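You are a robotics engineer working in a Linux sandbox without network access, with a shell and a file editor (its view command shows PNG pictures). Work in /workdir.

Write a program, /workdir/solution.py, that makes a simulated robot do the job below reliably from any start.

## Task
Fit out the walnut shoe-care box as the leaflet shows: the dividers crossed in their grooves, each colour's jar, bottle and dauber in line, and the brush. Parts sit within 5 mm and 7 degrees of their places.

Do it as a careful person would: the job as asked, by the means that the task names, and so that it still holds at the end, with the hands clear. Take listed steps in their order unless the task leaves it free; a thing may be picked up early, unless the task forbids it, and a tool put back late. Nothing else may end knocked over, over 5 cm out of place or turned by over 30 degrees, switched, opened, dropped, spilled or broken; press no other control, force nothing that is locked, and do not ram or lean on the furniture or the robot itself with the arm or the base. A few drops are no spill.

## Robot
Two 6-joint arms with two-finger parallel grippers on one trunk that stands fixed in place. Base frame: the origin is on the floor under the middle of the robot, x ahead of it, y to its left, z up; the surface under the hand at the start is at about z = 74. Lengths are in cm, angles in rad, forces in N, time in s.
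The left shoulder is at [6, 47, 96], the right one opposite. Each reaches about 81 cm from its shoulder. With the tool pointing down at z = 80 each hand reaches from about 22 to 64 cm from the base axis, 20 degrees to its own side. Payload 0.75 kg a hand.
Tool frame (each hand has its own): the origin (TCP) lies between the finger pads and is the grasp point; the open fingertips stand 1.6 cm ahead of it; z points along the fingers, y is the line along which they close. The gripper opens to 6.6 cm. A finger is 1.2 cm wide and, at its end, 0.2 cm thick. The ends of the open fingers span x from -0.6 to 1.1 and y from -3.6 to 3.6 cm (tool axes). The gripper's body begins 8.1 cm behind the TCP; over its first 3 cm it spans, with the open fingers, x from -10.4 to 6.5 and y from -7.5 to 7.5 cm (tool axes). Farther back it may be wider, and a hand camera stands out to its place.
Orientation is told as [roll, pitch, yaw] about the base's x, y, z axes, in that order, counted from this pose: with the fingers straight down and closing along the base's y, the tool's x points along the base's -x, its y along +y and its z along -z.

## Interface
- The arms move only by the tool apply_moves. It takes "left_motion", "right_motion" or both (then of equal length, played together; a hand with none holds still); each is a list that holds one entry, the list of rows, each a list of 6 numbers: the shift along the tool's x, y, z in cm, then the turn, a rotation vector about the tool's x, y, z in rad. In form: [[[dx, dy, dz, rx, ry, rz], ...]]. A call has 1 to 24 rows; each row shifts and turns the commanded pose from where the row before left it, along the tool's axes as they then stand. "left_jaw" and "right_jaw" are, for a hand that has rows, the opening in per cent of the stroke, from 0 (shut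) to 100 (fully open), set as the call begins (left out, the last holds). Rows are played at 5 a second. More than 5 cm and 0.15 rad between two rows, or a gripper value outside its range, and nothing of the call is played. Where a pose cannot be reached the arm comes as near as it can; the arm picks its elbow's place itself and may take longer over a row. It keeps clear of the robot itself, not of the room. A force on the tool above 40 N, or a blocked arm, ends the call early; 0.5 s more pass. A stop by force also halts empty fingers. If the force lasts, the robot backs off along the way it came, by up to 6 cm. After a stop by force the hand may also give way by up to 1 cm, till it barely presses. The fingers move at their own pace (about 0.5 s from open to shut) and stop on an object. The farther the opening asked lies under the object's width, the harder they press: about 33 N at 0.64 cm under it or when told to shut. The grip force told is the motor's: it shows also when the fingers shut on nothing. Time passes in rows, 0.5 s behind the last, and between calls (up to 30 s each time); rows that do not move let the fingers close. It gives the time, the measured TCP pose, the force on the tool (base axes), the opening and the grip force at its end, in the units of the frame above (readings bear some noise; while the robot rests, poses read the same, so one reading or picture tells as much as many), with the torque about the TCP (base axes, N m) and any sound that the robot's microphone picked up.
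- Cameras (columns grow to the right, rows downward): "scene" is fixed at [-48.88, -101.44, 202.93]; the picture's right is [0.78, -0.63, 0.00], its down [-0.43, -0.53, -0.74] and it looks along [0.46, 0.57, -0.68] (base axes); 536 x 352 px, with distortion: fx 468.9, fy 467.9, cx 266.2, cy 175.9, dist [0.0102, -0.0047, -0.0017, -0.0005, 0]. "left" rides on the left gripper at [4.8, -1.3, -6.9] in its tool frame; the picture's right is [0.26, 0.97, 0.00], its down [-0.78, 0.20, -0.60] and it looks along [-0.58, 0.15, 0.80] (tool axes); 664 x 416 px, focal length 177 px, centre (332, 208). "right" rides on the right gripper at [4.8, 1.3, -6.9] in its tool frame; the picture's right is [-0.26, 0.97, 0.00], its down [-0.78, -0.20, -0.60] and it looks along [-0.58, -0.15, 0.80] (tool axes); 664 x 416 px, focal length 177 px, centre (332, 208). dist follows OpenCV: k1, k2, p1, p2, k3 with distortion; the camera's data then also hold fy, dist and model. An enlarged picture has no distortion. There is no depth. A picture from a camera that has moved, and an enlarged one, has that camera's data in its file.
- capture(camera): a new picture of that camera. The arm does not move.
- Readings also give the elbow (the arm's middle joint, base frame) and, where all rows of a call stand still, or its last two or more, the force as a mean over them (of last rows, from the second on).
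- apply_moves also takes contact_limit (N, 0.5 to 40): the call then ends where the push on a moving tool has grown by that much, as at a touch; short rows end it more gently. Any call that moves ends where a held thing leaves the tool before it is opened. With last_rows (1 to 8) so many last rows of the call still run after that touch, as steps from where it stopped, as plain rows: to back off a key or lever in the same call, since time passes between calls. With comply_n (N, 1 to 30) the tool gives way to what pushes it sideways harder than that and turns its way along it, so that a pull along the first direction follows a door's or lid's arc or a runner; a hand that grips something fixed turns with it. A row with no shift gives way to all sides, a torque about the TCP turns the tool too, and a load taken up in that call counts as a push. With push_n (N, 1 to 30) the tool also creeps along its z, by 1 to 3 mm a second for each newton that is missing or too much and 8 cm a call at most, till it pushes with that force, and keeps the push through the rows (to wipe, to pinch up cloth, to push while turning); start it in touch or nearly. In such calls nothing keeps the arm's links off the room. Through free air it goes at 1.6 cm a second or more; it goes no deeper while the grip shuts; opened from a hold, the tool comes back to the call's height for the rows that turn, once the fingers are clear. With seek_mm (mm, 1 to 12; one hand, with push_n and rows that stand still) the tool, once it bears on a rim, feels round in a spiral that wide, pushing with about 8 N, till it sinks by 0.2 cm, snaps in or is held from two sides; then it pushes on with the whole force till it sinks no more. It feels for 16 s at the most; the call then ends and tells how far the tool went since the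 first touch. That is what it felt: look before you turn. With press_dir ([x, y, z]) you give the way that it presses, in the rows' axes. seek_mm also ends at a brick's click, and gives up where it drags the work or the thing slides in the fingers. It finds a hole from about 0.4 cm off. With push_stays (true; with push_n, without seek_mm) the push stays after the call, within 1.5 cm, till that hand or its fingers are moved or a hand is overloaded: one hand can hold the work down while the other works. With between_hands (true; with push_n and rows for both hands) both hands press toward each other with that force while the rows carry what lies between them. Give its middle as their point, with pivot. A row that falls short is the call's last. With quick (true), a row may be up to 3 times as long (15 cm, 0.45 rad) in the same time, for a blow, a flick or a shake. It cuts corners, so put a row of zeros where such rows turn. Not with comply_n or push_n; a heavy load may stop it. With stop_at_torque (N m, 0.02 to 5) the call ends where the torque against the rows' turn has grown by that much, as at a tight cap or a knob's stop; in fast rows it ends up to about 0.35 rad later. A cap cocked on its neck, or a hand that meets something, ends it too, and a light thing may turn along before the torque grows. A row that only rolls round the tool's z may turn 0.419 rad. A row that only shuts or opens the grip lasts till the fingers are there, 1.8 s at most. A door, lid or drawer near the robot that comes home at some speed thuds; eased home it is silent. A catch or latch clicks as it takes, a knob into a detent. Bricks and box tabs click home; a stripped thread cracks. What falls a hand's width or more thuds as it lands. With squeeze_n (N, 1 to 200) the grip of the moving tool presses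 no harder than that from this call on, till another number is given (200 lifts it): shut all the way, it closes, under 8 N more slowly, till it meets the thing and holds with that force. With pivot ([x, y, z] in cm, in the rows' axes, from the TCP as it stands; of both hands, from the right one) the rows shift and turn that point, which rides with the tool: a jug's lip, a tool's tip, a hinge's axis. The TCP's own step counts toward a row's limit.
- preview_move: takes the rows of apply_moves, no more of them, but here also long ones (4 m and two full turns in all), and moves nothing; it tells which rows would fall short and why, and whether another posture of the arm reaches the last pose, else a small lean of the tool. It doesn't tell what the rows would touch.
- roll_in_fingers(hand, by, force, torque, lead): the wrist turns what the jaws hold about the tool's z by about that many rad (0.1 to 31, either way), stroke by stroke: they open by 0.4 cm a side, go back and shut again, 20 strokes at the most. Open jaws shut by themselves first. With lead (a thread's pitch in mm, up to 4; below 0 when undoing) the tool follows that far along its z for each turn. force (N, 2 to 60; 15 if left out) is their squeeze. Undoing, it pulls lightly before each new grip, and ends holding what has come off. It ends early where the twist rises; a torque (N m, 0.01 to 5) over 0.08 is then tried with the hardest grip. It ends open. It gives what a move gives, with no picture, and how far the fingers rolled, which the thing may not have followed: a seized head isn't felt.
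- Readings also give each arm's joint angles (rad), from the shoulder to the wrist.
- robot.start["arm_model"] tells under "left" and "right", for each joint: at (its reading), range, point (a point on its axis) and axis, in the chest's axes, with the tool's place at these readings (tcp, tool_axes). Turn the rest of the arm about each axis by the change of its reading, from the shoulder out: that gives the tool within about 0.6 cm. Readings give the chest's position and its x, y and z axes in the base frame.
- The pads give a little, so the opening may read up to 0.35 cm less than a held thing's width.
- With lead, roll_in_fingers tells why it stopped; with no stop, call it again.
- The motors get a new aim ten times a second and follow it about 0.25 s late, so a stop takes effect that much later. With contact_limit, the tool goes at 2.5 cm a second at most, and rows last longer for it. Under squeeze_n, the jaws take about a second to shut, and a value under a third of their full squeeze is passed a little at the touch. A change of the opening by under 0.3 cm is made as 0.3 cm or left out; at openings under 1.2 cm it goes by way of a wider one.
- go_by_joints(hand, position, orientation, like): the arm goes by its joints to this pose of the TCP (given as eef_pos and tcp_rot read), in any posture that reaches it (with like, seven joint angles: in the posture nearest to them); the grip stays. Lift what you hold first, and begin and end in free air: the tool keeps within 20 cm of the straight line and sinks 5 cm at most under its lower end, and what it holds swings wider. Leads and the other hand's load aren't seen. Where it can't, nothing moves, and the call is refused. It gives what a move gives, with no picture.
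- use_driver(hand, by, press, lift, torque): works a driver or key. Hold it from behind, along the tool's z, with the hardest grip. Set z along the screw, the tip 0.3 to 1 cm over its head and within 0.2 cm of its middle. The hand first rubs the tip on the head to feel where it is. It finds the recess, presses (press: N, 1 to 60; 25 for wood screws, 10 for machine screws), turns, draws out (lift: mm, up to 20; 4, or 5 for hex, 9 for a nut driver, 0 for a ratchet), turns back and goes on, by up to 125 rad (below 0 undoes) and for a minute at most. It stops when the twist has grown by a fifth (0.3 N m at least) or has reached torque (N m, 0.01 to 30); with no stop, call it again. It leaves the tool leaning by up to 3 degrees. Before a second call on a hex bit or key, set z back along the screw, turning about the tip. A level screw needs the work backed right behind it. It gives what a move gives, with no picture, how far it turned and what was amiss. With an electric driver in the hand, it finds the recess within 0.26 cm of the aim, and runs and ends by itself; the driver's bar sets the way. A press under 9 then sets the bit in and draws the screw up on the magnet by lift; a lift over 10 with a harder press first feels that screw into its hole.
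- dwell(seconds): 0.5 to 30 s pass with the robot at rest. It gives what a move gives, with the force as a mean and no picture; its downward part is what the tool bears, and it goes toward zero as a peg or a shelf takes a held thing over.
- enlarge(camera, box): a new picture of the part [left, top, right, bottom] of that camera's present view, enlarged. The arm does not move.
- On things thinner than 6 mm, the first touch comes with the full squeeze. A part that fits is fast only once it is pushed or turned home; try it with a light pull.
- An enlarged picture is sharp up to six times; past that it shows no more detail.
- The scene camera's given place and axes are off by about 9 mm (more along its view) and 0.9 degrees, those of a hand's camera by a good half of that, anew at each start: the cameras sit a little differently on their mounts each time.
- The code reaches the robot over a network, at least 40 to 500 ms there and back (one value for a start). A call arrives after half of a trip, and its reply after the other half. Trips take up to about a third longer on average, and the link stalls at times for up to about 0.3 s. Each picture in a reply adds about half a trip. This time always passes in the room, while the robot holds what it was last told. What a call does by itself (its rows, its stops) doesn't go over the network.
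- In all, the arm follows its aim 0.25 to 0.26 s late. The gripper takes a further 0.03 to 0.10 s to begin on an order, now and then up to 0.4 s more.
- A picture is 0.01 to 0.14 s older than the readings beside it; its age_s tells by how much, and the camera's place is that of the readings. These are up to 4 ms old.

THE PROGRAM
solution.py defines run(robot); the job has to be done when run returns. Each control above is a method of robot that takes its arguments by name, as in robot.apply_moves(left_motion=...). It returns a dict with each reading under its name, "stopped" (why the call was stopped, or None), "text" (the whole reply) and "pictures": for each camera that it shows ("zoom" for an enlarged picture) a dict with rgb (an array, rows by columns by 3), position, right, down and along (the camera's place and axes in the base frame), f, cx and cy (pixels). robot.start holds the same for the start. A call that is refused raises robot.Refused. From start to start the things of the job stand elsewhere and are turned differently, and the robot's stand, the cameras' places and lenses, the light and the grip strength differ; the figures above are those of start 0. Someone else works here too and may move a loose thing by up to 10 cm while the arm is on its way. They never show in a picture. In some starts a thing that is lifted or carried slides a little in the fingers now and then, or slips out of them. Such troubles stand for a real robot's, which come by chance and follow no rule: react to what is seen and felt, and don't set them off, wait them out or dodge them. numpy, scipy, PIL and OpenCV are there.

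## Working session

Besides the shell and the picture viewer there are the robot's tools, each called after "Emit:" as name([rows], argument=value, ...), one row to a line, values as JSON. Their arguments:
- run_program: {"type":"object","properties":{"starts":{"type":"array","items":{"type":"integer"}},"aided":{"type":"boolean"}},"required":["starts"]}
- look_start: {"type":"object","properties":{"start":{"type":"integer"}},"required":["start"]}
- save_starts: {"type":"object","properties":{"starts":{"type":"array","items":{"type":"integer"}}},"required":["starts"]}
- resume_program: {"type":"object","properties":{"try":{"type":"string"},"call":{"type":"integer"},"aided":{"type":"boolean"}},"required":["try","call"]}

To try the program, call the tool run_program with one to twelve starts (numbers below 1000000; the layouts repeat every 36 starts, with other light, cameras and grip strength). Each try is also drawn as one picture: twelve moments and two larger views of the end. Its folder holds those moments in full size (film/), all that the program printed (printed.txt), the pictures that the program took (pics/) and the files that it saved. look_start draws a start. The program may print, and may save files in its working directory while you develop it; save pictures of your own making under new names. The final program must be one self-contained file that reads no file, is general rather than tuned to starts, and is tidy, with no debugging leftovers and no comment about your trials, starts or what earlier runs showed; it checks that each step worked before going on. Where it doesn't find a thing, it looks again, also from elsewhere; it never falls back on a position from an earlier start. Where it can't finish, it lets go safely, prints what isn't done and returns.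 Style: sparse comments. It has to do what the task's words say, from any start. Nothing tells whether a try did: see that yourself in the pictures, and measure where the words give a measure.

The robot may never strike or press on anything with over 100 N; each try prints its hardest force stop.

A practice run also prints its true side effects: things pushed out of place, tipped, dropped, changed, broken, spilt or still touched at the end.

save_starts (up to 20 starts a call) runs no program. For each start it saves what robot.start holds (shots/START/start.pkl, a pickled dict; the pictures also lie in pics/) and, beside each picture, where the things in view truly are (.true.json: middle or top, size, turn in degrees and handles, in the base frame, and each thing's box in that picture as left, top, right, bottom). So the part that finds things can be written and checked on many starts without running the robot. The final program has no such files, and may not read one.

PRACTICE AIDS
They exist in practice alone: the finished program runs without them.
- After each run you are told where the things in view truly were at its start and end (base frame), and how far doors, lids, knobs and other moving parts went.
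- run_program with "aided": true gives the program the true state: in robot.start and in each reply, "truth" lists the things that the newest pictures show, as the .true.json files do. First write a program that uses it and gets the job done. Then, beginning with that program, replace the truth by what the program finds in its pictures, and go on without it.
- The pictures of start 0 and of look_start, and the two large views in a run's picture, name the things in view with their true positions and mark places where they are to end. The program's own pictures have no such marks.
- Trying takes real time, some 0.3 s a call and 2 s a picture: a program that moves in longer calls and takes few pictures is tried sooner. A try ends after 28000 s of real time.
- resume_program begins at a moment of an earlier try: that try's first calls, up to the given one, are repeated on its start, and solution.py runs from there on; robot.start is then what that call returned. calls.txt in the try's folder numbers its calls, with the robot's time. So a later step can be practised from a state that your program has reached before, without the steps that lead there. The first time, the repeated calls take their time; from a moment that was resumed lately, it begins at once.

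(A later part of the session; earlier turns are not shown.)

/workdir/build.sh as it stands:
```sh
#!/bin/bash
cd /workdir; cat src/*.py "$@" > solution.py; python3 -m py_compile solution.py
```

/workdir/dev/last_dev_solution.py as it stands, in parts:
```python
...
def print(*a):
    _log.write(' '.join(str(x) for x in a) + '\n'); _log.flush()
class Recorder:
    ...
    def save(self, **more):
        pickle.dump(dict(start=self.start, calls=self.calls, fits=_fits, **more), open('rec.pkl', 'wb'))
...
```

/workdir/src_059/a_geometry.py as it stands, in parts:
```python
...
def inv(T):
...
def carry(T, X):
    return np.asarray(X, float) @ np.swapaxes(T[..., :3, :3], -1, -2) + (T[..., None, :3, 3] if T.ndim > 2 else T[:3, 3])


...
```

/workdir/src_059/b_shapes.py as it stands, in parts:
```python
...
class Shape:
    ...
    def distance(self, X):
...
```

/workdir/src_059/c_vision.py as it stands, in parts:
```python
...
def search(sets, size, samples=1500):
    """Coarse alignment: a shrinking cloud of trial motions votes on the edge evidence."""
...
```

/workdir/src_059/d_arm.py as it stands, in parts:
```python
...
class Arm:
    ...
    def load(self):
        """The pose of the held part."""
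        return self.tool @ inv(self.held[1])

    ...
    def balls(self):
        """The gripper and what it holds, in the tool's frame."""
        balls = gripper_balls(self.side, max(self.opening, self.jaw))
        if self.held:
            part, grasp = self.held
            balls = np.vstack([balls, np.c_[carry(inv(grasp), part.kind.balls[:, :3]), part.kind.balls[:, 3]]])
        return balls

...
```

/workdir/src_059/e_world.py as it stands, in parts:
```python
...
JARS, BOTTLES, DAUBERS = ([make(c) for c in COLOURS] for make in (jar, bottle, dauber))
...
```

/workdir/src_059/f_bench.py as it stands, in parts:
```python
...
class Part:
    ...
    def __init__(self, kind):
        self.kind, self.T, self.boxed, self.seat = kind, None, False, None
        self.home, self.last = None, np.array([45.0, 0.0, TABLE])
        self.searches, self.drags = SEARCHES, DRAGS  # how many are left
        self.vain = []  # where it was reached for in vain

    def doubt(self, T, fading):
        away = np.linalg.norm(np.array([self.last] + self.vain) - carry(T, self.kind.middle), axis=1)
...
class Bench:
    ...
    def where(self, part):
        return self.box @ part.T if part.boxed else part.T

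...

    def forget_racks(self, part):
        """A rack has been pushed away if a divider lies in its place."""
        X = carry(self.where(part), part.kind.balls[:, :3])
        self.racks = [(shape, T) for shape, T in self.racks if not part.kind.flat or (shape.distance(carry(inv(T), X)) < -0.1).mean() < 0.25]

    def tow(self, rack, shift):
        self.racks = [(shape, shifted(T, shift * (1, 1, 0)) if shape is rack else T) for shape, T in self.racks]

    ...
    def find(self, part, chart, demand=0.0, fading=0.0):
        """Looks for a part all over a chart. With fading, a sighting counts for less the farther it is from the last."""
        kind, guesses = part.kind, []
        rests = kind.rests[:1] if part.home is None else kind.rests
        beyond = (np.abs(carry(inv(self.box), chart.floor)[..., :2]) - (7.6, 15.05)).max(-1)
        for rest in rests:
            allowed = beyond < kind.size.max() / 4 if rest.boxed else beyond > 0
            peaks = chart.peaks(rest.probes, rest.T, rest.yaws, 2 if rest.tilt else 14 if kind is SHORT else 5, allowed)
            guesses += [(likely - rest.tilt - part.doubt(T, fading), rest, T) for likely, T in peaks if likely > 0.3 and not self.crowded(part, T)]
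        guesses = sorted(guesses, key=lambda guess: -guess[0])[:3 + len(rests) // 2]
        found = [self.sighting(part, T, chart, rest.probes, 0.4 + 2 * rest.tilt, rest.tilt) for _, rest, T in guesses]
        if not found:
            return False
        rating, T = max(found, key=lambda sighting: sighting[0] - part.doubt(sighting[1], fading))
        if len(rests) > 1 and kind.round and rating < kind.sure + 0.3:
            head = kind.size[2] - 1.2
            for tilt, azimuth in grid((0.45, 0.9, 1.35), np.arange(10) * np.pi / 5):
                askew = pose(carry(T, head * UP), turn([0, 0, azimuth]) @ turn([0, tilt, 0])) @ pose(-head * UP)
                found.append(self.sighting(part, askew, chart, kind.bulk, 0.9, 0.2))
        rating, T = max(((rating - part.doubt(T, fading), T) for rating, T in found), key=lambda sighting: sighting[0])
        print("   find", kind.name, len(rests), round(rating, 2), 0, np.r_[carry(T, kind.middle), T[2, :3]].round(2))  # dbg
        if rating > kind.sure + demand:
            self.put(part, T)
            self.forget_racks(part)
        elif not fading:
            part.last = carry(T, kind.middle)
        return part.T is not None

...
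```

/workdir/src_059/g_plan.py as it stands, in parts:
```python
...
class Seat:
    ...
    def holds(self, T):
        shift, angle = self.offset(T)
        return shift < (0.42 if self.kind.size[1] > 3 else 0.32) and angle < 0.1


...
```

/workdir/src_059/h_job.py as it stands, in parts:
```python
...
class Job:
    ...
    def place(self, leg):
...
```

View /workdir/view/b.png

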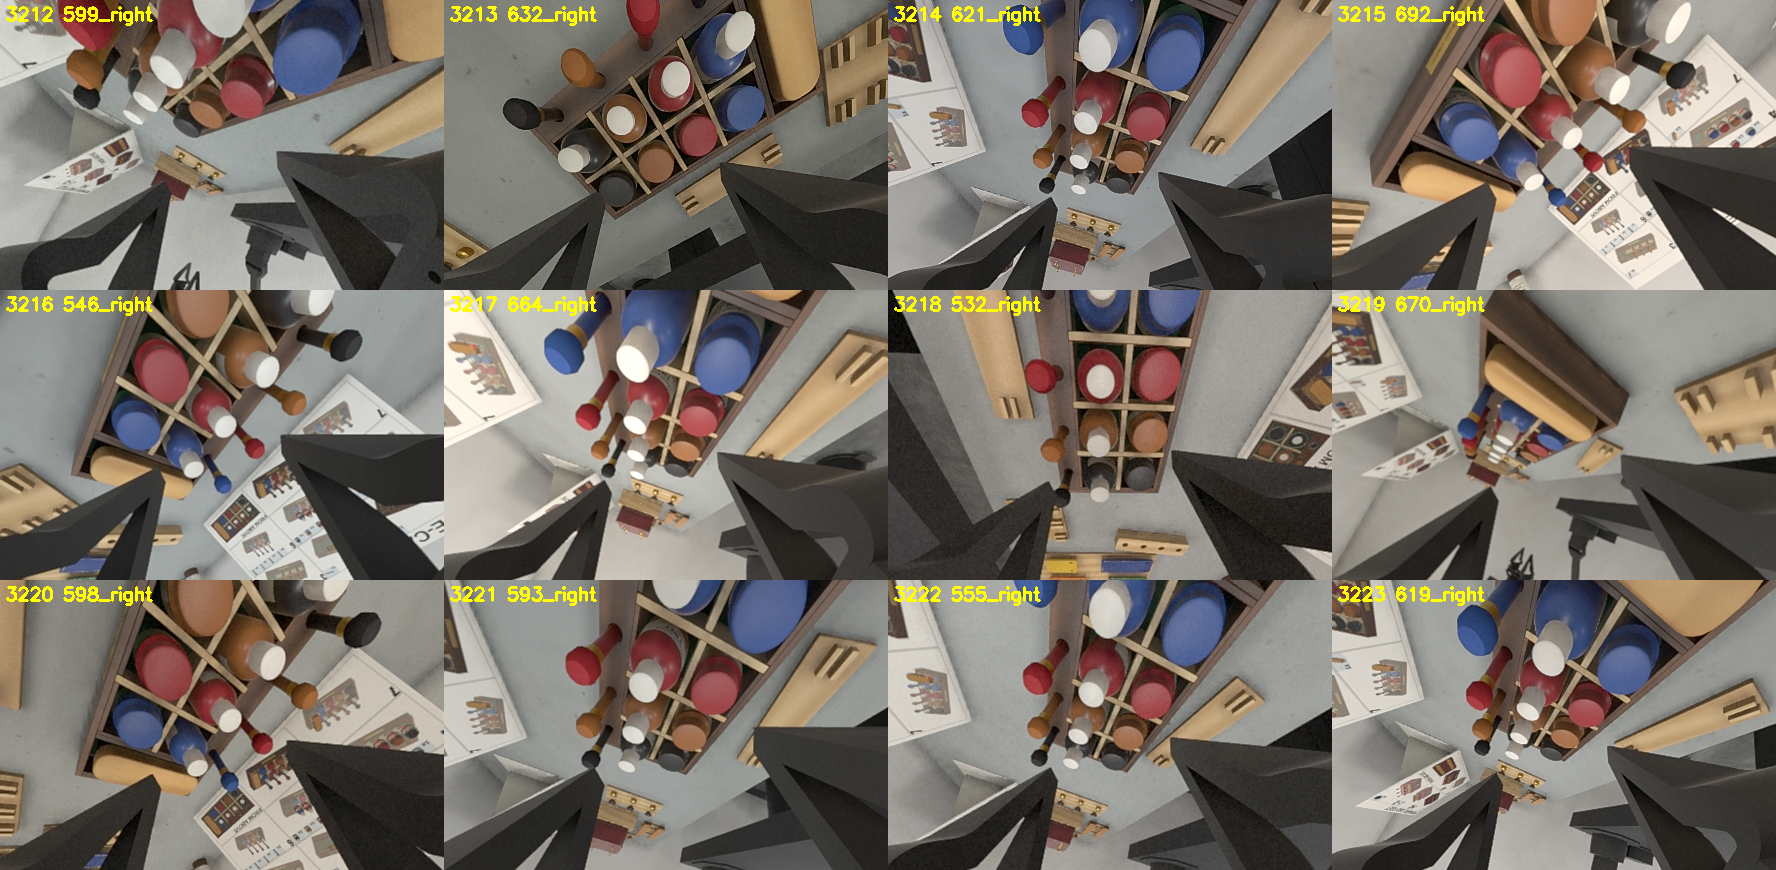

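View /workdir/view/a.png

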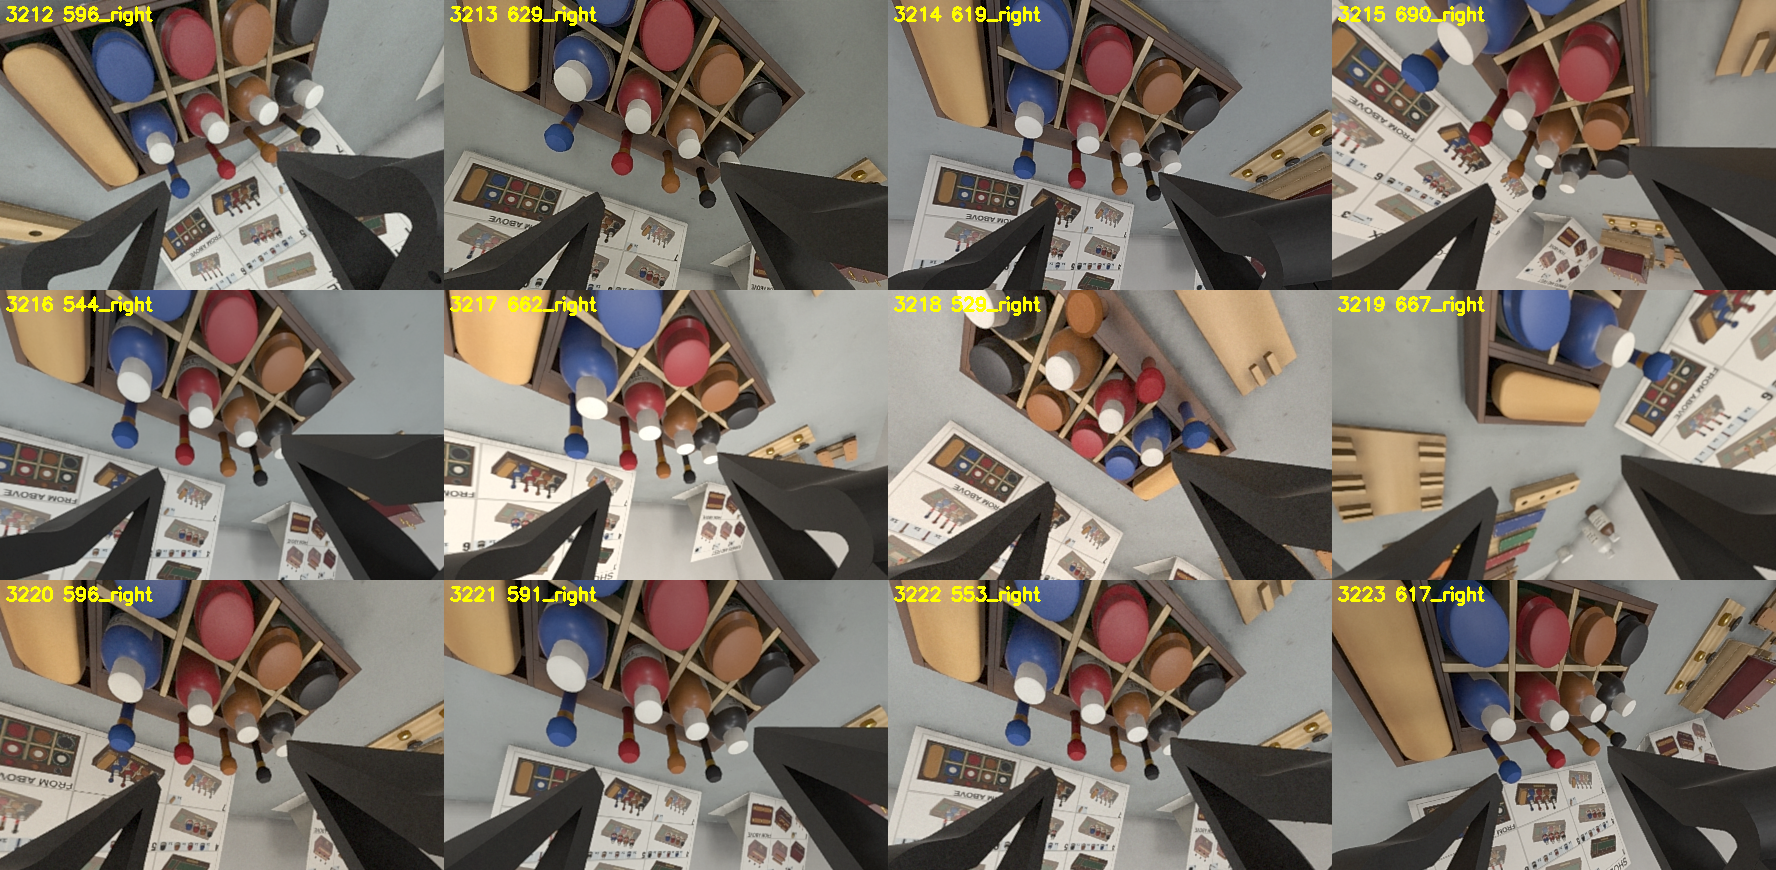

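```bash
cd /workdir && sed -n 118,260p src/b_shapes.py
```

```text
                a, b = radius - r, np.maximum(z0 - X[..., 2], X[..., 2] - z1)
                best = np.minimum(best, np.hypot(np.maximum(a, 0), np.maximum(b, 0)) + np.minimum(np.maximum(a, b), 0))
        return best


def rectangle(x0, x1, y0, y1):
    return [(x0, y0), (x1, y0), (x1, y1), (x0, y1)]


# The box's frame: x towards the rail with the holes, y away from the brush bay, z from the table.
RIM, FLOOR = 4.4, 1.0
COLUMNS = (11.45, 5.65, -0.15, -5.95)
GROOVES = (8.55, 2.75, -3.05)
CROSS = (-1.1, 2.75)
JAR_ROW, BOTTLE_ROW, HOLE_ROW, BAY = -4.0, 1.8, 6.2, -11.85


def box_shape():
    s = Shape()
    outer, bay = rectangle(-7.6, 7.6, -15.05, 15.05), rectangle(-7.0, 7.0, -14.25, -9.45)
    g, x = 0.36, CROSS[0]
    well = [(-6.6, -8.55), (x - g, -8.55), (x - g, -8.95), (x + g, -8.95), (x + g, -8.55), (4.4, -8.55)]
    for y in GROOVES[::-1]:
        well += [(4.4, y - g), (4.8, y - g), (4.8, y + g), (4.4, y + g)]
    well += [(4.4, 14.05), (x + g, 14.05), (x + g, 14.45), (x - g, 14.45), (x - g, 14.05), (-6.6, 14.05)]
    for y in GROOVES:
        well += [(-6.6, y + g), (-7.0, y + g), (-7.0, y - g), (-6.6, y - g)]
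    holes = [[(HOLE_ROW + 0.66 * math.cos(a), y - 0.66 * math.sin(a)) for a in np.arange(16) * np.pi / 8] for y in COLUMNS]
    for outline in [outer, well[::-1], bay[::-1]] + holes:
        s.rim(outline, RIM, 1, "walnut", step=0.3)
    s.corners(outer, 1.0, RIM, "walnut")
    for outline in (rectangle(-6.6, 4.4, -8.55, 14.05), rectangle(-7.0, 4.4, -14.25, -9.45)):
        for P, Q in zip(outline, outline[1:] + outline[:1]):
            s.edge((*P, 1.06), (*Q, 1.06), UP, (P[1] - Q[1], Q[0] - P[0], 0), "felt", 0.4, concave=True)
    s.blocks = [((-7.6, -15.05, 0), (7.6, 15.05, FLOOR)), ((-7.6, -15.05, 0), (7.6, -14.25, RIM)),
                ((-7.6, -15.05, 0), (-7.0, 15.05, RIM)), ((7.0, -15.05, 0), (7.6, 15.05, RIM)),
                ((-7.0, 14.45, 0), (7.0, 15.05, RIM)), ((-7.0, -9.45, 0), (7.0, -8.95, RIM)),
                ((4.8, -9.0, 0), (7.0, 14.5, RIM))]
    for y in COLUMNS:
        s.blocks += [((-7.0, y - 2.54, 0), (-6.6, y + 2.54, RIM)), ((4.4, y - 2.54, 0), (4.8, y + 2.54, RIM))]
    for x in (JAR_ROW, BOTTLE_ROW):
        s.blocks += [((x - 2.54, 14.05, 0), (x + 2.54, 14.45, RIM)), ((x - 2.54, -8.95, 0), (x + 2.54, -8.55, RIM))]
    return s


def divider_shape(long):
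    s = Shape()
    half = 11.65 if long else 5.85
    outline = [(-half, 0)]
    if not long:
        outline += [(-0.36, 0), (-0.36, 1.75), (0.36, 1.75), (0.36, 0)]
    outline += [(half, 0), (half, 3.4)]
    if long:
        for x in (5.8, 0, -5.8):
            outline += [(x + 0.36, 3.4), (x + 0.36, 1.65), (x - 0.36, 1.65), (x - 0.36, 3.4)]
    outline += [(-half, 3.4)]
    axes = np.array([[1.0, 0, 0], [0, 0, -1], [0, 1, 0]])
    s.rim(outline, 0.3, 1, "pine", axes, 0.25)
    s.rim(outline, -0.3, -1, "pine", axes, 0.25)
    s.corners(outline, -0.3, 0.3, "pine", axes, 0.1)
    if long:
        s.blocks = [((-half, -0.3, 0), (half, 0.3, 1.65))]
        s.blocks += [((a, -0.3, 0), (b, 0.3, 3.4)) for a, b in ((-half, -6.16), (-5.44, -0.36), (0.36, 5.44), (6.16, half))]
    else:
        s.blocks = [((-half, -0.3, 1.75), (half, 0.3, 3.4)), ((-half, -0.3, 0), (-0.36, 0.3, 3.4)), ((0.36, -0.3, 0), (half, 0.3, 3.4))]
    return s


def jar_shape(colour):
    s = Shape()
    s.lathe([(0, 0), (2.1, 0), (2.3, 0.25), (2.3, 3.35), (2.05, 3.7), (2.05, 5.3), (0, 5.3)],
            [colour + " labelled"] * 3 + [colour] * 3)
    s.cylinders = [(2.28, 0.2, 3.35), (2.04, 0, 5.3)]
    return s


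def bottle_shape(colour):
    s = Shape()
    s.lathe([(0, 0), (2.05, 0), (2.25, 0.25), (2.25, 5.0), (1.75, 5.85), (1.15, 6.35), (1.15, 8.4), (0, 8.4)],
            [colour + " labelled"] * 3 + [colour] * 2 + ["white"] * 2)
    s.cylinders = [(2.23, 0.2, 5.0), (1.73, 0, 5.85), (1.14, 0, 8.4)]
    return s


def dauber_shape(colour):
    s = Shape()
    s.lathe([(0, 0), (0.55, 0), (0.55, 7.3), (0.62, 8.1), (1.08, 8.9), (1.08, 9.7), (0.7, 10.4), (0, 10.4)],
            [colour, colour, None, colour, colour, colour, colour])
    s.cylinders = [(0.54, 0, 10.4), (1.06, 8.9, 9.7), (0.69, 8.3, 10.4)]
    return s


def brush_shape():
    s = Shape()
    outline = [(cx + 1.4 * math.cos(a), cy + 1.4 * math.sin(a))
               for k, (cx, cy) in enumerate(((5.0, 0.55), (-5.0, 0.55), (-5.0, -0.55), (5.0, -0.55)))
               for a in (k + np.arange(4) / 3) * np.pi / 2]
    s.rim(outline, 4.9, 1, "beech")
    s.rim(outline, 3.1, -1, "beech")
    s.corners(outline, 3.1, 4.9, "beech")
    s.blocks = [((-5.0, -1.94, 3.1), (5.0, 1.94, 4.9)), ((-6.38, -0.55, 3.1), (6.38, 0.55, 4.9)), ((-5.9, -1.5, 0), (5.9, 1.5, 4.9))]
    return s


# The fingers' middle lies beside the TCP by PAD along the tool's x; their ends are TIP ahead of it.
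PAD, TIP = 0.25, 1.6


def finger_shape(side, opening):
    s = Shape()
    ring = [[np.array([PAD + x, side * (opening / 2 + y), TIP - d]) for x, y in
             ((0.5 + 0.227 * d, 0.02 + 0.088 * d), (0.5 + 0.227 * d, 0.1 + 0.389 * d),
              (-0.5 - 0.326 * d, 0.1 + 0.389 * d), (-0.5 - 0.326 * d, 0.02 + 0.088 * d))] for d in (0, 3)]
    normals = [unit(side * np.cross(ring[1][i] - ring[0][i], ring[0][(i + 1) % 4] - ring[0][i])) for i in range(4)]
    for i in range(4):
        s.edge(ring[0][i], ring[1][i], normals[i - 1], normals[i], "finger", 0.15)
        s.edge(ring[0][i], ring[0][(i + 1) % 4], normals[i], UP, "finger", 0.06)
    return s


def finger_hull(side, opening):
    points = [(PAD + sx * w, side * (opening / 2 + y), z) for sx in (-1, 1)
              for w, ys, z in ((0.6, (-0.07, 0.2), TIP + 0.08), (2.3, (0.3, 2.75), -3.5), (2.5, (0.3, 3.3), -5.0)) for y in ys]
    return np.array(points + [(1.0, side * (opening / 2 + 9), -6.0), (-3.0, side * (opening / 2 + 0.3), -8.0)])


def gripper_shape():
    s = Shape()
    s.blocks = [((-10.4, -7.5, -28), (6.8, 7.5, -6)), ((-2.3, -5, -6), (2.6, 5, -2)), ((-1.4, -2.8, -2), (1.7, 2.8, TIP))]
    return s


def gripper_balls(side, opening):
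    """Rows of x, y, z and radius in the tool's frame."""
    balls = [(4.9, -1.3 * side, -7.9, 1.9), (3.5, -1.0 * side, -10.0, 1.6), (-5, 0, -10.8, 2.8), (-8, 0, -10.8, 2.8),
             (0, 0, -9.6, 2.6), (0, 0, -14, 4), (0, 0, -19, 4), (-5, 0, -15, 3)]
    for sign in (1, -1):
        balls += [(0, sign * (opening / 2 + 2.6), -6, 2.3), (0, sign * 5.2, -9.6, 2.6)]
        for d in (0.05, 0.8, 1.7, 2.8, 4.0, 5.2):
            r = 0.05 + 0.15 * d
            for x in np.linspace(r - 0.5 - 0.326 * d, 0.5 + 0.227 * d - r, 2 if d < 1 else 3):
                balls.append((PAD + x, sign * (opening / 2 + 0.06 + 0.239 * d), TIP - d, r))
    return np.array(balls)
```

```bash
cd /workdir && cat dev/judge.py; cat dev/hook.py; cat dev/main_exp.py; ls runs | awk -F_ '{print $1}' | uniq -c | tail -30
```

```text
"""Summary of runs: mishaps from the log, and (aided) the truth at the end."""
import sys,glob,re,pickle,numpy as np
SEATS={'long divider':[(-1.1,2.75,2.7)],'short divider':[(-1.1,y,2.7) for y in (8.55,2.75,-3.05)],'buffing brush':[(0,-11.85,3.5)]}
for c,y in zip(('black','brown','red','blue'),(11.45,5.65,-0.15,-5.95)):
    SEATS[c+' polish jar']=[(-4,y,3.65)]; SEATS[c+' tint bottle']=[(1.8,y,5.2)]; SEATS[c+' dauber']=[(6.2,y,6.2)]
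def key(d): return [int(x) for x in re.findall(r'\d+',d)]
for d in sorted(sum([glob.glob('/workdir/runs/'+a) for a in sys.argv[1:]],[]),key=key):
    L=open(d+'/log.txt').read().splitlines()
    print('==',d.split('/')[-1],'|',([""]+[l for l in L if l.strip()])[-1][:100])
    for i,l in enumerate(L):
        if re.search('MISHAP|STOP|MISSING|UNSEATED|Error',l) or (l.startswith('   find') and i>60 and not re.search(r' 1 \d',l)): print('   ',i+1,l.strip()[:130])
    if not glob.glob(d+"/rec.pkl"): continue
    R=pickle.load(open(d+'/rec.pkl','rb')); last={}
    for n,k,r in R['calls']:
        for t in r.get('truth',[]): last[t['name']]=t
    if last:
        b=last['walnut shoe-care box']; a=np.radians(b['yaw']+90); out=[]
        for n,S in SEATS.items():
            if n in last:
                v=np.array(last[n]['centre'])-[*b['centre'][:2],74]; v=np.array([v[0]*np.cos(a)+v[1]*np.sin(a),-v[0]*np.sin(a)+v[1]*np.cos(a),v[2]])
                e=min(np.linalg.norm(v-s) for s in S); out.append((round(e,2),n,last[n]['tilt']))
        print('    worst',[(float(e),n,t) for e,n,t in sorted(out)[-2:]],'max tilt',max(t for e,n,t in out),len(out))


# ---- development hook
import pickle, sys, time, traceback
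_log = open('log.txt', 'w')
def print(*a):
    _log.write(' '.join(str(x) for x in a) + '\n'); _log.flush()
class Recorder:
    def __init__(self, robot):
        self.robot, self.start, self.Refused, self.calls = robot, robot.start, robot.Refused, []
        self.truth = {}
        self.keep(robot.start)
    def keep(self, r):
        for i, t in enumerate(r.get('truth', [])): self.truth[t['name']] = t
    def __getattr__(self, name):
        def call(**k):
            r = getattr(self.robot, name)(**k)
            slim = {a: b for a, b in r.items() if a != 'pictures'}
            slim['pictures'] = {c: dict(p, rgb=cv2.imencode('.jpg', p['rgb'], [cv2.IMWRITE_JPEG_QUALITY, 96, cv2.IMWRITE_JPEG_SAMPLING_FACTOR, cv2.IMWRITE_JPEG_SAMPLING_FACTOR_444])[1]) for c, p in r.get('pictures', {}).items()}
            self.calls.append((name, k, slim)); self.keep(r)
            if r.get('stopped'): print('   STOP', len(self.calls), r['stopped'])
            if name in ('capture', 'enlarge'):
                _pictures[0] += 1; print('   [call %d picture %d]' % (len(self.calls), _pictures[0]))
            return r
        return call
    def save(self, **more):
        pickle.dump(dict(start=self.start, calls=self.calls, fits=_fits, **more), open('rec.pkl', 'wb'))
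_plain_fit, _fits = fit, {}
def fit(sights, freedom, blockers=(), coarse=True):
    found = _plain_fit(sights, freedom, blockers, coarse)
    for view, shape, T in sights:
        if hasattr(view, 'number') and view.number > 20:
            U = found.motion @ T
            E = shape.edges(carry(inv(U), view.eye), U[2, :3])
            _fits.setdefault(view.number, []).append(view.project(carry(U, E[:, :3])).astype(np.float32))
    return found
_plain_init, _pictures = Shot.__init__, [0]
def _numbered(self, *a, **k):
    _plain_init(self, *a, **k); self.number = _pictures[0]
Shot.__init__ = _numbered
def run(robot):
    np.set_printoptions(suppress=True, linewidth=200)
    robot = Recorder(robot)
    try:
        Job(robot).run()
    except Exception:
        print(traceback.format_exc())
    robot.save()
      8 023
      8 024
      2 025
      5 026
      6 027
      1 028
      8 029
     10 030
      1 031
     10 040
      8 041
     12 042
     12 043
     12 044
     12 045
     12 046
      6 047
     12 048
     12 049
     12 050
      1 051
      6 052
      6 053
      8 054
      6 055
      6 056
      6 057
      6 058
     12 059
     12 060
```

```bash
cd /workdir && cat > dev/t90.py <<'E'
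import sys,glob,re,pickle,numpy as np
SEATS={}
for c,y in zip(('black','brown','red','blue'),(11.45,5.65,-0.15,-5.95)):
    SEATS[c+' polish jar']=(c+' jar',(-4,y)); SEATS[c+' tint bottle']=(c+' bottle',(1.8,y))
rows=[]
for d in sorted(sum([glob.glob('/workdir/runs/%03d_*'%k) for k in range(40,49)],[])):
    if not glob.glob(d+"/rec.pkl"): continue
    L=open(d+'/log.txt').read().splitlines()
    if not any('fitted out' in l for l in L): continue
    R=pickle.load(open(d+'/rec.pkl','rb')); last={}
    for n,k,r in R['calls']:
        for t in r.get('truth',[]): last[t['name']]=t
    if not last: continue
    b=last['walnut shoe-care box']; a=np.radians(b['yaw']+90)
    for n,(m,S) in SEATS.items():
        ms=[float(re.search(r'\[ *([-\d.]+)',l).group(1)) for l in L if l.startswith('  inspect '+m)]
        if n in last and ms:
            v=np.array(last[n]['centre'][:2])-b['centre'][:2]; v=np.array([v[0]*np.cos(a)+v[1]*np.sin(a),-v[0]*np.sin(a)+v[1]*np.cos(a)])-S
            rows.append(('bottle' in m,np.linalg.norm(v),ms[-1],*v,max(ms),ms[0]))
    print(d[-14:],end=' ')
print(b)
A=np.array(rows); np.save('dev/offs.npy',A)
for k in (0,1):
    B=A[A[:,0]==k]; print('bottle' if k else 'jar',len(B),'true pct',np.percentile(B[:,1],[50,75,90,95,99,100]).round(2),'meas pct',np.percentile(B[:,2],[50,75,90,95,99,100]).round(2),'mean xy',B[:,3:5].mean(0).round(3),B[:,3:5].std(0).round(3))
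    big=B[B[:,1]>0.28]; print('  meas-true for big',(big[:,2]-big[:,1]).mean().round(3),(big[:,2]-big[:,1]).std().round(3),len(big)); print(np.round(big[np.argsort(-big[:,1])][:12,1:],2))
E
python3 dev/t90.py | tail -32
```

```text
/040_start2030 /040_start2031 /040_start2096 /040_start2098 /040_start2105 /040_start2133 /040_start2136 /040_start2137 /040_start2143 /041_start1005 /041_start2015 /041_start2022 /041_start2053 /041_start2065 /041_start2094 /041_start2102 /042_start2200 /042_start2201 /042_start2202 /042_start2203 /042_start2204 /042_start2205 /042_start2206 /042_start2207 /042_start2208 /042_start2209 /042_start2210 /043_start2062 /043_start2211 /043_start2212 /043_start2213 /043_start2215 /043_start2216 /043_start2217 /043_start2218 /043_start2219 /043_start2220 /043_start2221 /044_start2214 /044_start2222 /044_start2223 /044_start2224 /044_start2225 /044_start2226 /044_start2227 /044_start2228 /044_start2229 /044_start2230 /044_start2231 /044_start2232 /048_start2340 /048_start2341 /048_start2342 /048_start2343 /048_start2344 /048_start2345 /048_start2346 /048_start2347 /048_start2348 /048_start2349 /048_start2350 /048_start2351 {'name': 'walnut shoe-care box', 'centre': [47.1, 5.3, 76.2], 'size': [30.1, 15.2, 4.4], 'yaw': -92.0, 'tilt': 0, 'foot_top_z': [74.0, 78.4]}
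jar 248 true pct [0.2  0.29 0.34 0.39 0.43 0.44] meas pct [0.19 0.26 0.33 0.36 0.39 0.41] mean xy [ 0.113 -0.055] [0.133 0.135]
  meas-true for big -0.047 0.063 65
[[ 0.44  0.25  0.4  -0.19  0.25  0.19]
 [ 0.44  0.25  0.3   0.31  0.27  0.27]
 [ 0.43  0.4   0.34 -0.27  0.47  0.47]
 [ 0.42  0.33  0.32 -0.28  0.33  0.3 ]
 [ 0.42  0.27  0.4  -0.12  0.27  0.19]
 [ 0.41  0.3   0.3   0.28  0.39  0.33]
 [ 0.41  0.36  0.29  0.29  0.36  0.25]
 [ 0.41  0.3   0.29 -0.28  0.3   0.29]
 [ 0.4   0.25  0.4   0.01  0.25  0.14]
 [ 0.39  0.25  0.3   0.25  0.29  0.29]
 [ 0.39  0.37  0.3  -0.25  0.37  0.32]
 [ 0.39  0.33  0.3  -0.25  0.33  0.29]]
bottle 248 true pct [0.17 0.21 0.27 0.33 0.42 0.44] meas pct [0.15 0.21 0.26 0.31 0.38 0.42] mean xy [ 0.066 -0.016] [0.123 0.128]
  meas-true for big -0.055 0.061 24
[[ 0.44  0.4   0.22 -0.38  0.4   0.24]
 [ 0.43  0.26  0.3   0.31  0.41  0.41]
 [ 0.43  0.42  0.1   0.42  0.42  0.34]
 [ 0.41  0.36  0.27 -0.31  0.36  0.28]
 [ 0.39  0.34  0.3   0.25  0.45  0.45]
 [ 0.39  0.26  0.3   0.25  0.27  0.27]
 [ 0.39  0.32  0.3  -0.25  0.32  0.19]
 [ 0.39  0.32  0.3  -0.25  0.48  0.42]
 [ 0.35  0.34 -0.    0.35  0.34  0.34]
 [ 0.34  0.25 -0.02 -0.34  0.26  0.26]
 [ 0.34  0.28  0.19 -0.29  0.28  0.19]
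 [ 0.33  0.19 -0.11  0.32  0.19  0.17]]
```

```bash
cd /workdir && grep -v "box fit\|\[call" runs/058_start2426/log.txt | sed -n 18,75p | cut -c1-150; cat dev/t73.py | head -50; sed -n 1,60p src/e_world.py
```

```text
  pick long divider right lean 0 cost 0.4  
  confirm long divider right score 0.61 off [-0.15 -0.08  0.07  0.    0.   -0.  ]
   down [-0.027 -0.012 -0.131  0.001  0.006  0.002]
   opening 0.51 [-0.062 -0.014 -0.166  0.003  0.008  0.   ]
   lifted [0.57, 0.58] 99 [-0.097 -0.026  0.106  0.012 -0.027  0.003]
DROP long divider 0.0 [31.5 -5.9 80. ]
Recovering: dropped.
MISHAP dropped opening 3.99 [30.8 -2.8 82. ]
   find long divider 28 1.77 0 [32.35 -5.45 74.48  0.   -1.   -0.04]
   true before [('long ', [32.1, -5.0, 74.8], -90.0, 73), ('short', [28.6, -29.7, 76.5], 5.0, 0), ('short', [29.0, -33.9, 76.5], 5.0, 0), ('short', [2
  confirm long divider right score 0.35 off [-3.23 -0.24 -0.45 -0.03 -3.08  0.02]
Recovering: something has moved.
MISHAP something has moved opening 5.79 [32.3 -5.4 81.4]
   true before [('long ', [32.1, -5.0, 74.8], -90.0, 73), ('short', [28.6, -29.7, 76.5], 5.0, 0), ('short', [29.0, -33.9, 76.5], 5.0, 0), ('short', [2
  confirm long divider right score 0.37 off [ 3.41 -0.05 -0.09 -0.04 -3.13  0.06]
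Recovering: something has moved.
MISHAP something has moved opening 5.79 [32.6 -5.7 81.3]
   find long divider 28 1.56 0 [32.44 -5.5  74.89  0.    0.9   0.44]
   find long divider 28 1.58 0 [32.37 -5.51 74.71 -0.    0.97  0.23]
   true before [('long ', [32.1, -5.0, 74.8], -90.0, 73), ('short', [28.6, -29.7, 76.5], 5.0, 0), ('short', [29.0, -33.9, 76.5], 5.0, 0), ('short', [2
  confirm long divider right score 0.61 off [-0.07 -0.05  0.02 -0.    0.05  0.  ]
  drag long divider right cost 19.3 [32.3 -5.6 74.8] [ -4.1 -10.    0. ] 11 False
   pressed [-0.28 -0.18 -0.07 -0.01  0.01 -0.  ] [-0.9, -2.7, 11.2]
   dragged [-0.63 -0.69 -0.09 -0.02  0.02 -0.01] [4.5, 4.0, 7.2]
   find long divider 28 1.67 0 [ 28.74 -15.    74.72  -0.     0.89   0.45]
   true after [('long ', [28.5, -14.4, 74.7], -90.0, 73), ('short', [28.6, -29.7, 76.5], 5.0, 0), ('short', [29.0, -33.9, 76.5], 5.0, 0), ('short', [2
   find long divider 28 1.68 0 [ 28.74 -15.01  74.73  -0.     0.89   0.46]
   find long divider 28 1.69 0 [ 28.74 -15.03  74.73  -0.     0.89   0.46]
   find long divider 28 1.68 0 [ 28.75 -15.03  74.72  -0.     0.89   0.46]
   find long divider 28 1.69 0 [ 28.75 -15.04  74.73  -0.     0.89   0.46]
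Not in place: long divider, short divider, short divider, short divider, black jar, brown jar, red jar, blue jar, black bottle, brown bottle, red bott
from t72 import *
def cases():
  for run in sys.argv[1:] or ('052_start2401','052_start2402','052_start2403','052_start2404','052_start2405'):
    b=cached(run); P=pictures(run); seen=set(); box=None; homes={}
    for _,_,_,truth in P[:20]:
        for t in truth:
            if 'divider' in t['name']: homes[t['name']]=t
    for t in homes.values():
        part=b.parts[0] if 'long' in t['name'] else min(b.parts[1:4],key=lambda p:np.linalg.norm(p.last-t['centre']))
        b.put(part,planar(*t['centre'][:2],74.8,math.radians(t['yaw'])))
    b.racks=[(p.kind.rack,shifted(p.T,(0,0,TABLE-p.T[2,3]))) for p in b.parts if p.T is not None and p.kind.rack]
    for _,_,_,truth in P[20:]:
        for t in truth:
            if 'box' in t['name'] and 'centre' in t: box=t
        for t in truth:
            if 'divider' in t['name'] and 45<t['tilt']<135 and t['centre'][2]<76.3 and box:
                key=t['name'][:5]
                if key in seen: continue
                seen.add(key); part=b.parts[0] if 'long' in key else min(b.parts[1:4],key=lambda p:np.linalg.norm(p.last-t['centre']))
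                yaw=math.radians(box['yaw']-90); yaw=yaw if math.cos(yaw-heading(b.box[:3,0]))>0 else yaw+np.pi
                b.calibration.put_box(planar(*box['centre'][:2],TABLE,yaw))
                if 'short' in key: b.put(b.parts[0],b.where(STEPS[0][0]))
                T=max((lying(part.kind,t['centre'],t['yaw'],t['tilt'],sign) for sign in (1,-1)),key=lambda T:b.room(T[None],part.kind.balls,part)[0][0])
                b.put(part,T)
                yield run[-4:]+' '+key,b,part
if __name__=='__main__':
  for tag,b,part in cases():
    print(tag,part.last,'box',b.box[:2,3].round(1),round(math.degrees(heading(b.box[:3,0]))),'room',b.room(part.T[None],part.kind.balls,part)[0].round(2),'front',b.ground.front)
    show(b,part,'   ')
    pl=Planner(b)


# ---------------------------------------------------------------- what is where

CONTACT = np.array([PAD, 0, 0.9])
HALF_TURN = planar(0, 0, 0, np.pi)


def ring(radius, z, n=6):
    return [(radius * math.cos(a), radius * math.sin(a), z) for a in np.arange(n) * 2 * np.pi / n]


def grid(*axes):
    return list(itertools.product(*axes))


def stand(*blocks):
    """Blocks on the table, each given by its middle along x and its size."""
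    s = Shape()
    s.blocks = [((at - x / 2, -y / 2, 0), (at + x / 2, y / 2, z)) for at, x, y, z in blocks]
    return s


class Rest:
    """A way to lie, with its middle over the origin, and by how much its tilt is unsure."""

    def __init__(self, kind, roll, pitch, height):
        R = turn([0, pitch, 0]) @ turn([roll, 0, 0])
        upright = roll == pitch == 0
        lowest = ((kind.balls[:, :3] - kind.middle) @ R[2] - kind.balls[:, 3]).min()
        self.T = pose((0, 0, height - lowest), R) @ pose(-kind.middle)
        self.probes = kind.probes if upright else kind.bulk
        self.boxed = height >= FLOOR
        self.tilt = 0.15 if (roll + abs(pitch)) % (np.pi / 2) or height == RIM else 0.0 if upright else 0.04
        self.yaws = [0] if upright and kind.round else np.arange(0, np.pi * (2 - upright), (0.8 if upright else 1.4) / kind.size.max())


class Grips:
    """Grasps that close on one width, as tool poses in the part's frame, and how awkward each is.

    A way is x and z of the spot, the tool's cant about x, its lean, and how far its tips pass the spot."""

    def __init__(self, shape, width, ways, steepest=np.pi, slack=1.7, slant=0.25):
        ways = np.array(ways)
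        poses = np.array([pose((x, 0, z), turn([cant, 0, 0])) @ tool_pose((0, 0, 0), 0, lean) @ pose((-PAD, 0, past - TIP))
                          for x, z, cant, lean, past in ways])
        balls = np.vstack([gripper_balls(side, width) for side in (1, -1)])
        clear = (shape.distance(carry(poses, balls[:, :3])) - 1.25 * balls[:, 3])[:, balls[:, 3] > 0.4].min(1) > -0.2
        x, _, cant, lean, _ = ways[clear].T
        skew = np.abs(np.sin(2 * cant))
        self.width, self.gape, self.poses, self.slant = width, min(OPEN, width + slack), poses[clear], slant + skew.max() / 2
        self.awkward = 0.04 * x * x + 0.5 * (lean < -0.1) + 3 * (lean > steepest) + 3 * (skew > 0.1) + 2 * skew


class Kind:
    """A sort of part. Probes are (material, weight, points): inside it, or with a weight below 0 beside it.

    The probes fit a part that stands, the bulk fits it any way up. The grips seat it; the spare ones only pass it on."""

    def __init__(self, name, shape, probes, bulk, size, grips, spare, base=0.0, rack=None, sure=1.3):
```

```bash
cd /workdir && cat > dev/t91.py <<'E'
import sys,glob,re,pickle,numpy as np
SEATS={'buffing brush':('brush',(0,-11.85))}
for c,y in zip(('black','brown','red','blue'),(11.45,5.65,-0.15,-5.95)):
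    SEATS[c+' dauber']=(c+' dauber',(6.2,y))
rows=[]
for d in sorted(sum([glob.glob('/workdir/runs/%03d_*'%k) for k in range(40,49)],[])):
    if not glob.glob(d+"/rec.pkl"): continue
    L=open(d+'/log.txt').read().splitlines()
    if not any('fitted out' in l for l in L): continue
    R=pickle.load(open(d+'/rec.pkl','rb')); last={}
    for n,k,r in R['calls']:
        for t in r.get('truth',[]): last[t['name']]=t
    if not last: continue
    b=last['walnut shoe-care box']; a=np.radians(b['yaw']+90)
    for n,(m,S) in SEATS.items():
        ms=[float(re.search(r'\[ *([-\d.]+)',l).group(1)) for l in L if l.startswith('  inspect '+m)]
        if n in last and ms:
            v=np.array(last[n]['centre'][:2])-b['centre'][:2]; v=np.array([v[0]*np.cos(a)+v[1]*np.sin(a),-v[0]*np.sin(a)+v[1]*np.cos(a)])-S
            rows.append(('brush' in m,np.linalg.norm(v),ms[-1],*v,max(ms),last[n]['tilt'],abs((last[n]['yaw']-b['yaw'])%180-90)))
A=np.array(rows)
for k in (0,1):
    B=A[A[:,0]==k]; print('brush' if k else 'dauber',len(B),'true pct',np.percentile(B[:,1],[50,75,90,95,99,100]).round(2),'meas pct',np.percentile(B[:,2],[50,75,90,95,99,100]).round(2),'mean xy',B[:,3:5].mean(0).round(3),B[:,3:5].std(0).round(3), 'tilt',B[:,6].max())
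print(np.round(B[np.argsort(-B[:,1])][:8,1:],2), np.percentile(90-B[:,7],[50,90,100]), np.percentile(B[:,7],[50,90,100]))
O=np.load('dev/offs.npy')
for k in (0,1):
    B=O[O[:,0]==k]; print([(t,int((B[:,2]>t).sum())) for t in (.34,.36,.38,.40)])
E
python3 dev/t91.py; cat dev/drop3.py
```

```text
dauber 208 true pct [ 0.11  0.12  0.21 22.73 26.9  30.09] meas pct [0.12 0.15 0.18 0.2  0.24 0.29] mean xy [ 0.231 -1.529] [1.376 6.466] tilt 8.0
brush 5 true pct [22.03 22.35 28.19 30.13 31.69 32.07] meas pct [0.08 0.19 0.2  0.2  0.21 0.21] mean xy [10.956  2.23 ] [ 9.496 15.398] tilt 0.0
[[ 3.207e+01  8.000e-02 -7.500e-01  3.207e+01  8.000e-02  0.000e+00
   8.700e+01]
 [ 2.235e+01  2.100e-01  2.109e+01 -7.430e+00  2.100e-01  0.000e+00
   4.000e+00]
 [ 2.203e+01  1.900e-01  2.064e+01 -7.690e+00  1.900e-01  0.000e+00
   3.000e+00]
 [ 1.357e+01  8.000e-02  1.340e+01  2.150e+00  8.000e-02  0.000e+00
   4.000e+00]
 [ 7.960e+00  6.000e-02  4.000e-01 -7.950e+00  1.700e-01  0.000e+00
   9.000e+01]] [86.  86.6 87. ] [ 4.  88.8 90. ]
[(0.34, 18), (0.36, 12), (0.38, 7), (0.4, 2)]
[(0.34, 8), (0.36, 4), (0.38, 3), (0.4, 2)]


# ---- practice only: lets dividers fall beside the box's wall or onto a rack; ends after the dividers
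import os, re
_number = int(re.findall(r'start(\d+)', os.getcwd())[-1]) if re.findall(r'start(\d+)', os.getcwd()) else -1
_todo = ["long", "short"]
_plain_pick, _plain_advance, _plain_drag = Job.pick, Job.advance, Job.drag
_rng = np.random.default_rng(max(_number, 0))
def _true(arm):
    return [(t['name'][:5], t['centre'], t['yaw'], t['tilt']) for t in arm.robot.calls[-1][2].get('truth', []) if 'divider' in t['name']]
def _pick(self, leg):
    _plain_pick(self, leg)
    name = leg.part.kind.name
    for word in _todo:
        if word in name:
            _todo.remove(word)
            arm, kind, bench = leg.arm, leg.part.kind, self.bench
            here, best = arm.load, None
            for _ in range(600):
                if _number % 2:
                    side = -np.sign(bench.box[0, 0])
                    P = bench.box @ planar(side * (7.6 + _rng.uniform(3.0, 4.2)), _rng.uniform(-6, 6), 0, _rng.choice([-1, 1]) * np.pi / 2 + _rng.normal() * 0.05)
                    P = shifted(about(P[:3, 3], (0, 0.5, 0)) @ P, _rng.uniform(0.8, 3) * UP)
                else:
                    P = shifted(about(carry(here, kind.middle), here[:3, 0] * _rng.choice([-1, 1]) * _rng.uniform(0.3, 0.6), here[:3, 1] * _rng.uniform(-3, 3)) @ here, -1.5 * UP)
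                T = P @ arm.held[1]
                cost = min(arm.strain(T), 99) + 20 * max(0.4 - bench.room(T[None], arm.balls)[0][0], 0) + _rng.uniform(0, 3)
                if best is None or cost < best[0]: best = cost, T
            if _number % 2: bench.travel(arm, arm.angles(shifted(best[1], 4 * UP))[0])
            arm.glide(best[1], 1.0, False)
            print('DROP', name, round(best[0], 1), carry(arm.load, kind.middle).round(1))
            arm.grip(4)
            raise Stopped('dropped')
def _drag(self, leg):
    print('   true before', _true(leg.arm)); _plain_drag(self, leg); print('   true after', _true(leg.arm))
Job.pick, Job.drag = _pick, _drag
Job.advance = lambda self: STEPS[1] not in self.checked and _plain_advance(self)
```

```bash
cd /workdir && python3 - <<'E'
import glob,re,numpy as np
rows=[]
for d in sorted(sum([glob.glob('/workdir/runs/%03d_*/log.txt'%k) for k in range(40,49)],[])):
    L=[l for l in open(d) if l.startswith('  inspect brush')]
    if L: rows.append([[float(x) for x in re.search(r'\[(.*)\]',l).group(1).split()] for l in (L[0],L[-1])])
A=np.array(rows); print(len(A))
for k in (0,1): print(np.percentile(A[:,k],[50,90,97,100],axis=0).T.round(3))
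E
python3 - <<'E'
import re
p='/workdir/src/f_bench.py'; s=open(p).read()
old=s[s.index('    def forget_racks'):s.index('    def tow(')]
new='''    def review_racks(self, part):
        """A rack counts as pushed away for as long as a divider seems to lie in its place."""
        X, racks = carry(self.where(part), part.kind.balls[:, :3]), self.racks + part.ousted
        self.racks, part.ousted = [], []
        for shape, T in racks:
            gone = part.kind.flat and (shape.distance(carry(inv(T), X)) < -0.1).mean() > 0.25
            (part.ousted if gone else self.racks).append((shape, T))

'''
s=s.replace(old,new).replace('self.forget_racks(part)','self.review_racks(part)')
s=s.replace('''        self.vain = []  # where it was reached for in vain
''','''        self.vain = []  # where it was reached for in vain
        self.ousted = []  # the racks in whose place it lies
''')
open(p,'w').write(s)
p='/workdir/src/g_plan.py'; s=open(p).read()
s=s.replace("return shift < (0.42 if self.kind.size[1] > 3 else 0.32) and angle < 0.1","return shift < (0.42 if self.kind in JARS else 0.37 if self.kind.size[1] > 3 else 0.32) and angle < 0.1")
open(p,'w').write(s)
E
cd /workdir && diff -r src src_059; grep -n "^JARS\|^BOTTLES\|^BRUSH" -A3 src/e_world.py | cut -c1-160
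```

```text
62
[[0.143 0.306 0.516 0.566]
 [0.011 0.035 0.122 0.13 ]]
[[0.136 0.254 0.311 0.341]
 [0.012 0.023 0.045 0.092]]
diff -r src/f_bench.py src_059/f_bench.py
19d18
<         self.ousted = []  # the racks in whose place it lies
58,64c57,60
<     def review_racks(self, part):
<         """A rack counts as pushed away for as long as a divider seems to lie in its place."""
<         X, racks = carry(self.where(part), part.kind.balls[:, :3]), self.racks + part.ousted
<         self.racks, part.ousted = [], []
<         for shape, T in racks:
<             gone = part.kind.flat and (shape.distance(carry(inv(T), X)) < -0.1).mean() > 0.25
<             (part.ousted if gone else self.racks).append((shape, T))
---
>     def forget_racks(self, part):
>         """A rack has been pushed away if a divider lies in its place."""
>         X = carry(self.where(part), part.kind.balls[:, :3])
>         self.racks = [(shape, T) for shape, T in self.racks if not part.kind.flat or (shape.distance(carry(inv(T), X)) < -0.1).mean() < 0.25]
284c280
<             self.review_racks(part)
---
>             self.forget_racks(part)
diff -r src/g_plan.py src_059/g_plan.py
26c26
<         return shift < (0.42 if self.kind in JARS else 0.37 if self.kind.size[1] > 3 else 0.32) and angle < 0.1
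---
>         return shift < (0.42 if self.kind.size[1] > 3 else 0.32) and angle < 0.1
130:JARS, BOTTLES, DAUBERS = ([make(c) for c in COLOURS] for make in (jar, bottle, dauber))
131-
132-
133-def finger_hulls(arm, angles, opening):
```

```bash
cd /workdir && ./build.sh dev/hook.py dev/drop3.py dev/main_exp.py && echo ok
```

```text
ok
```

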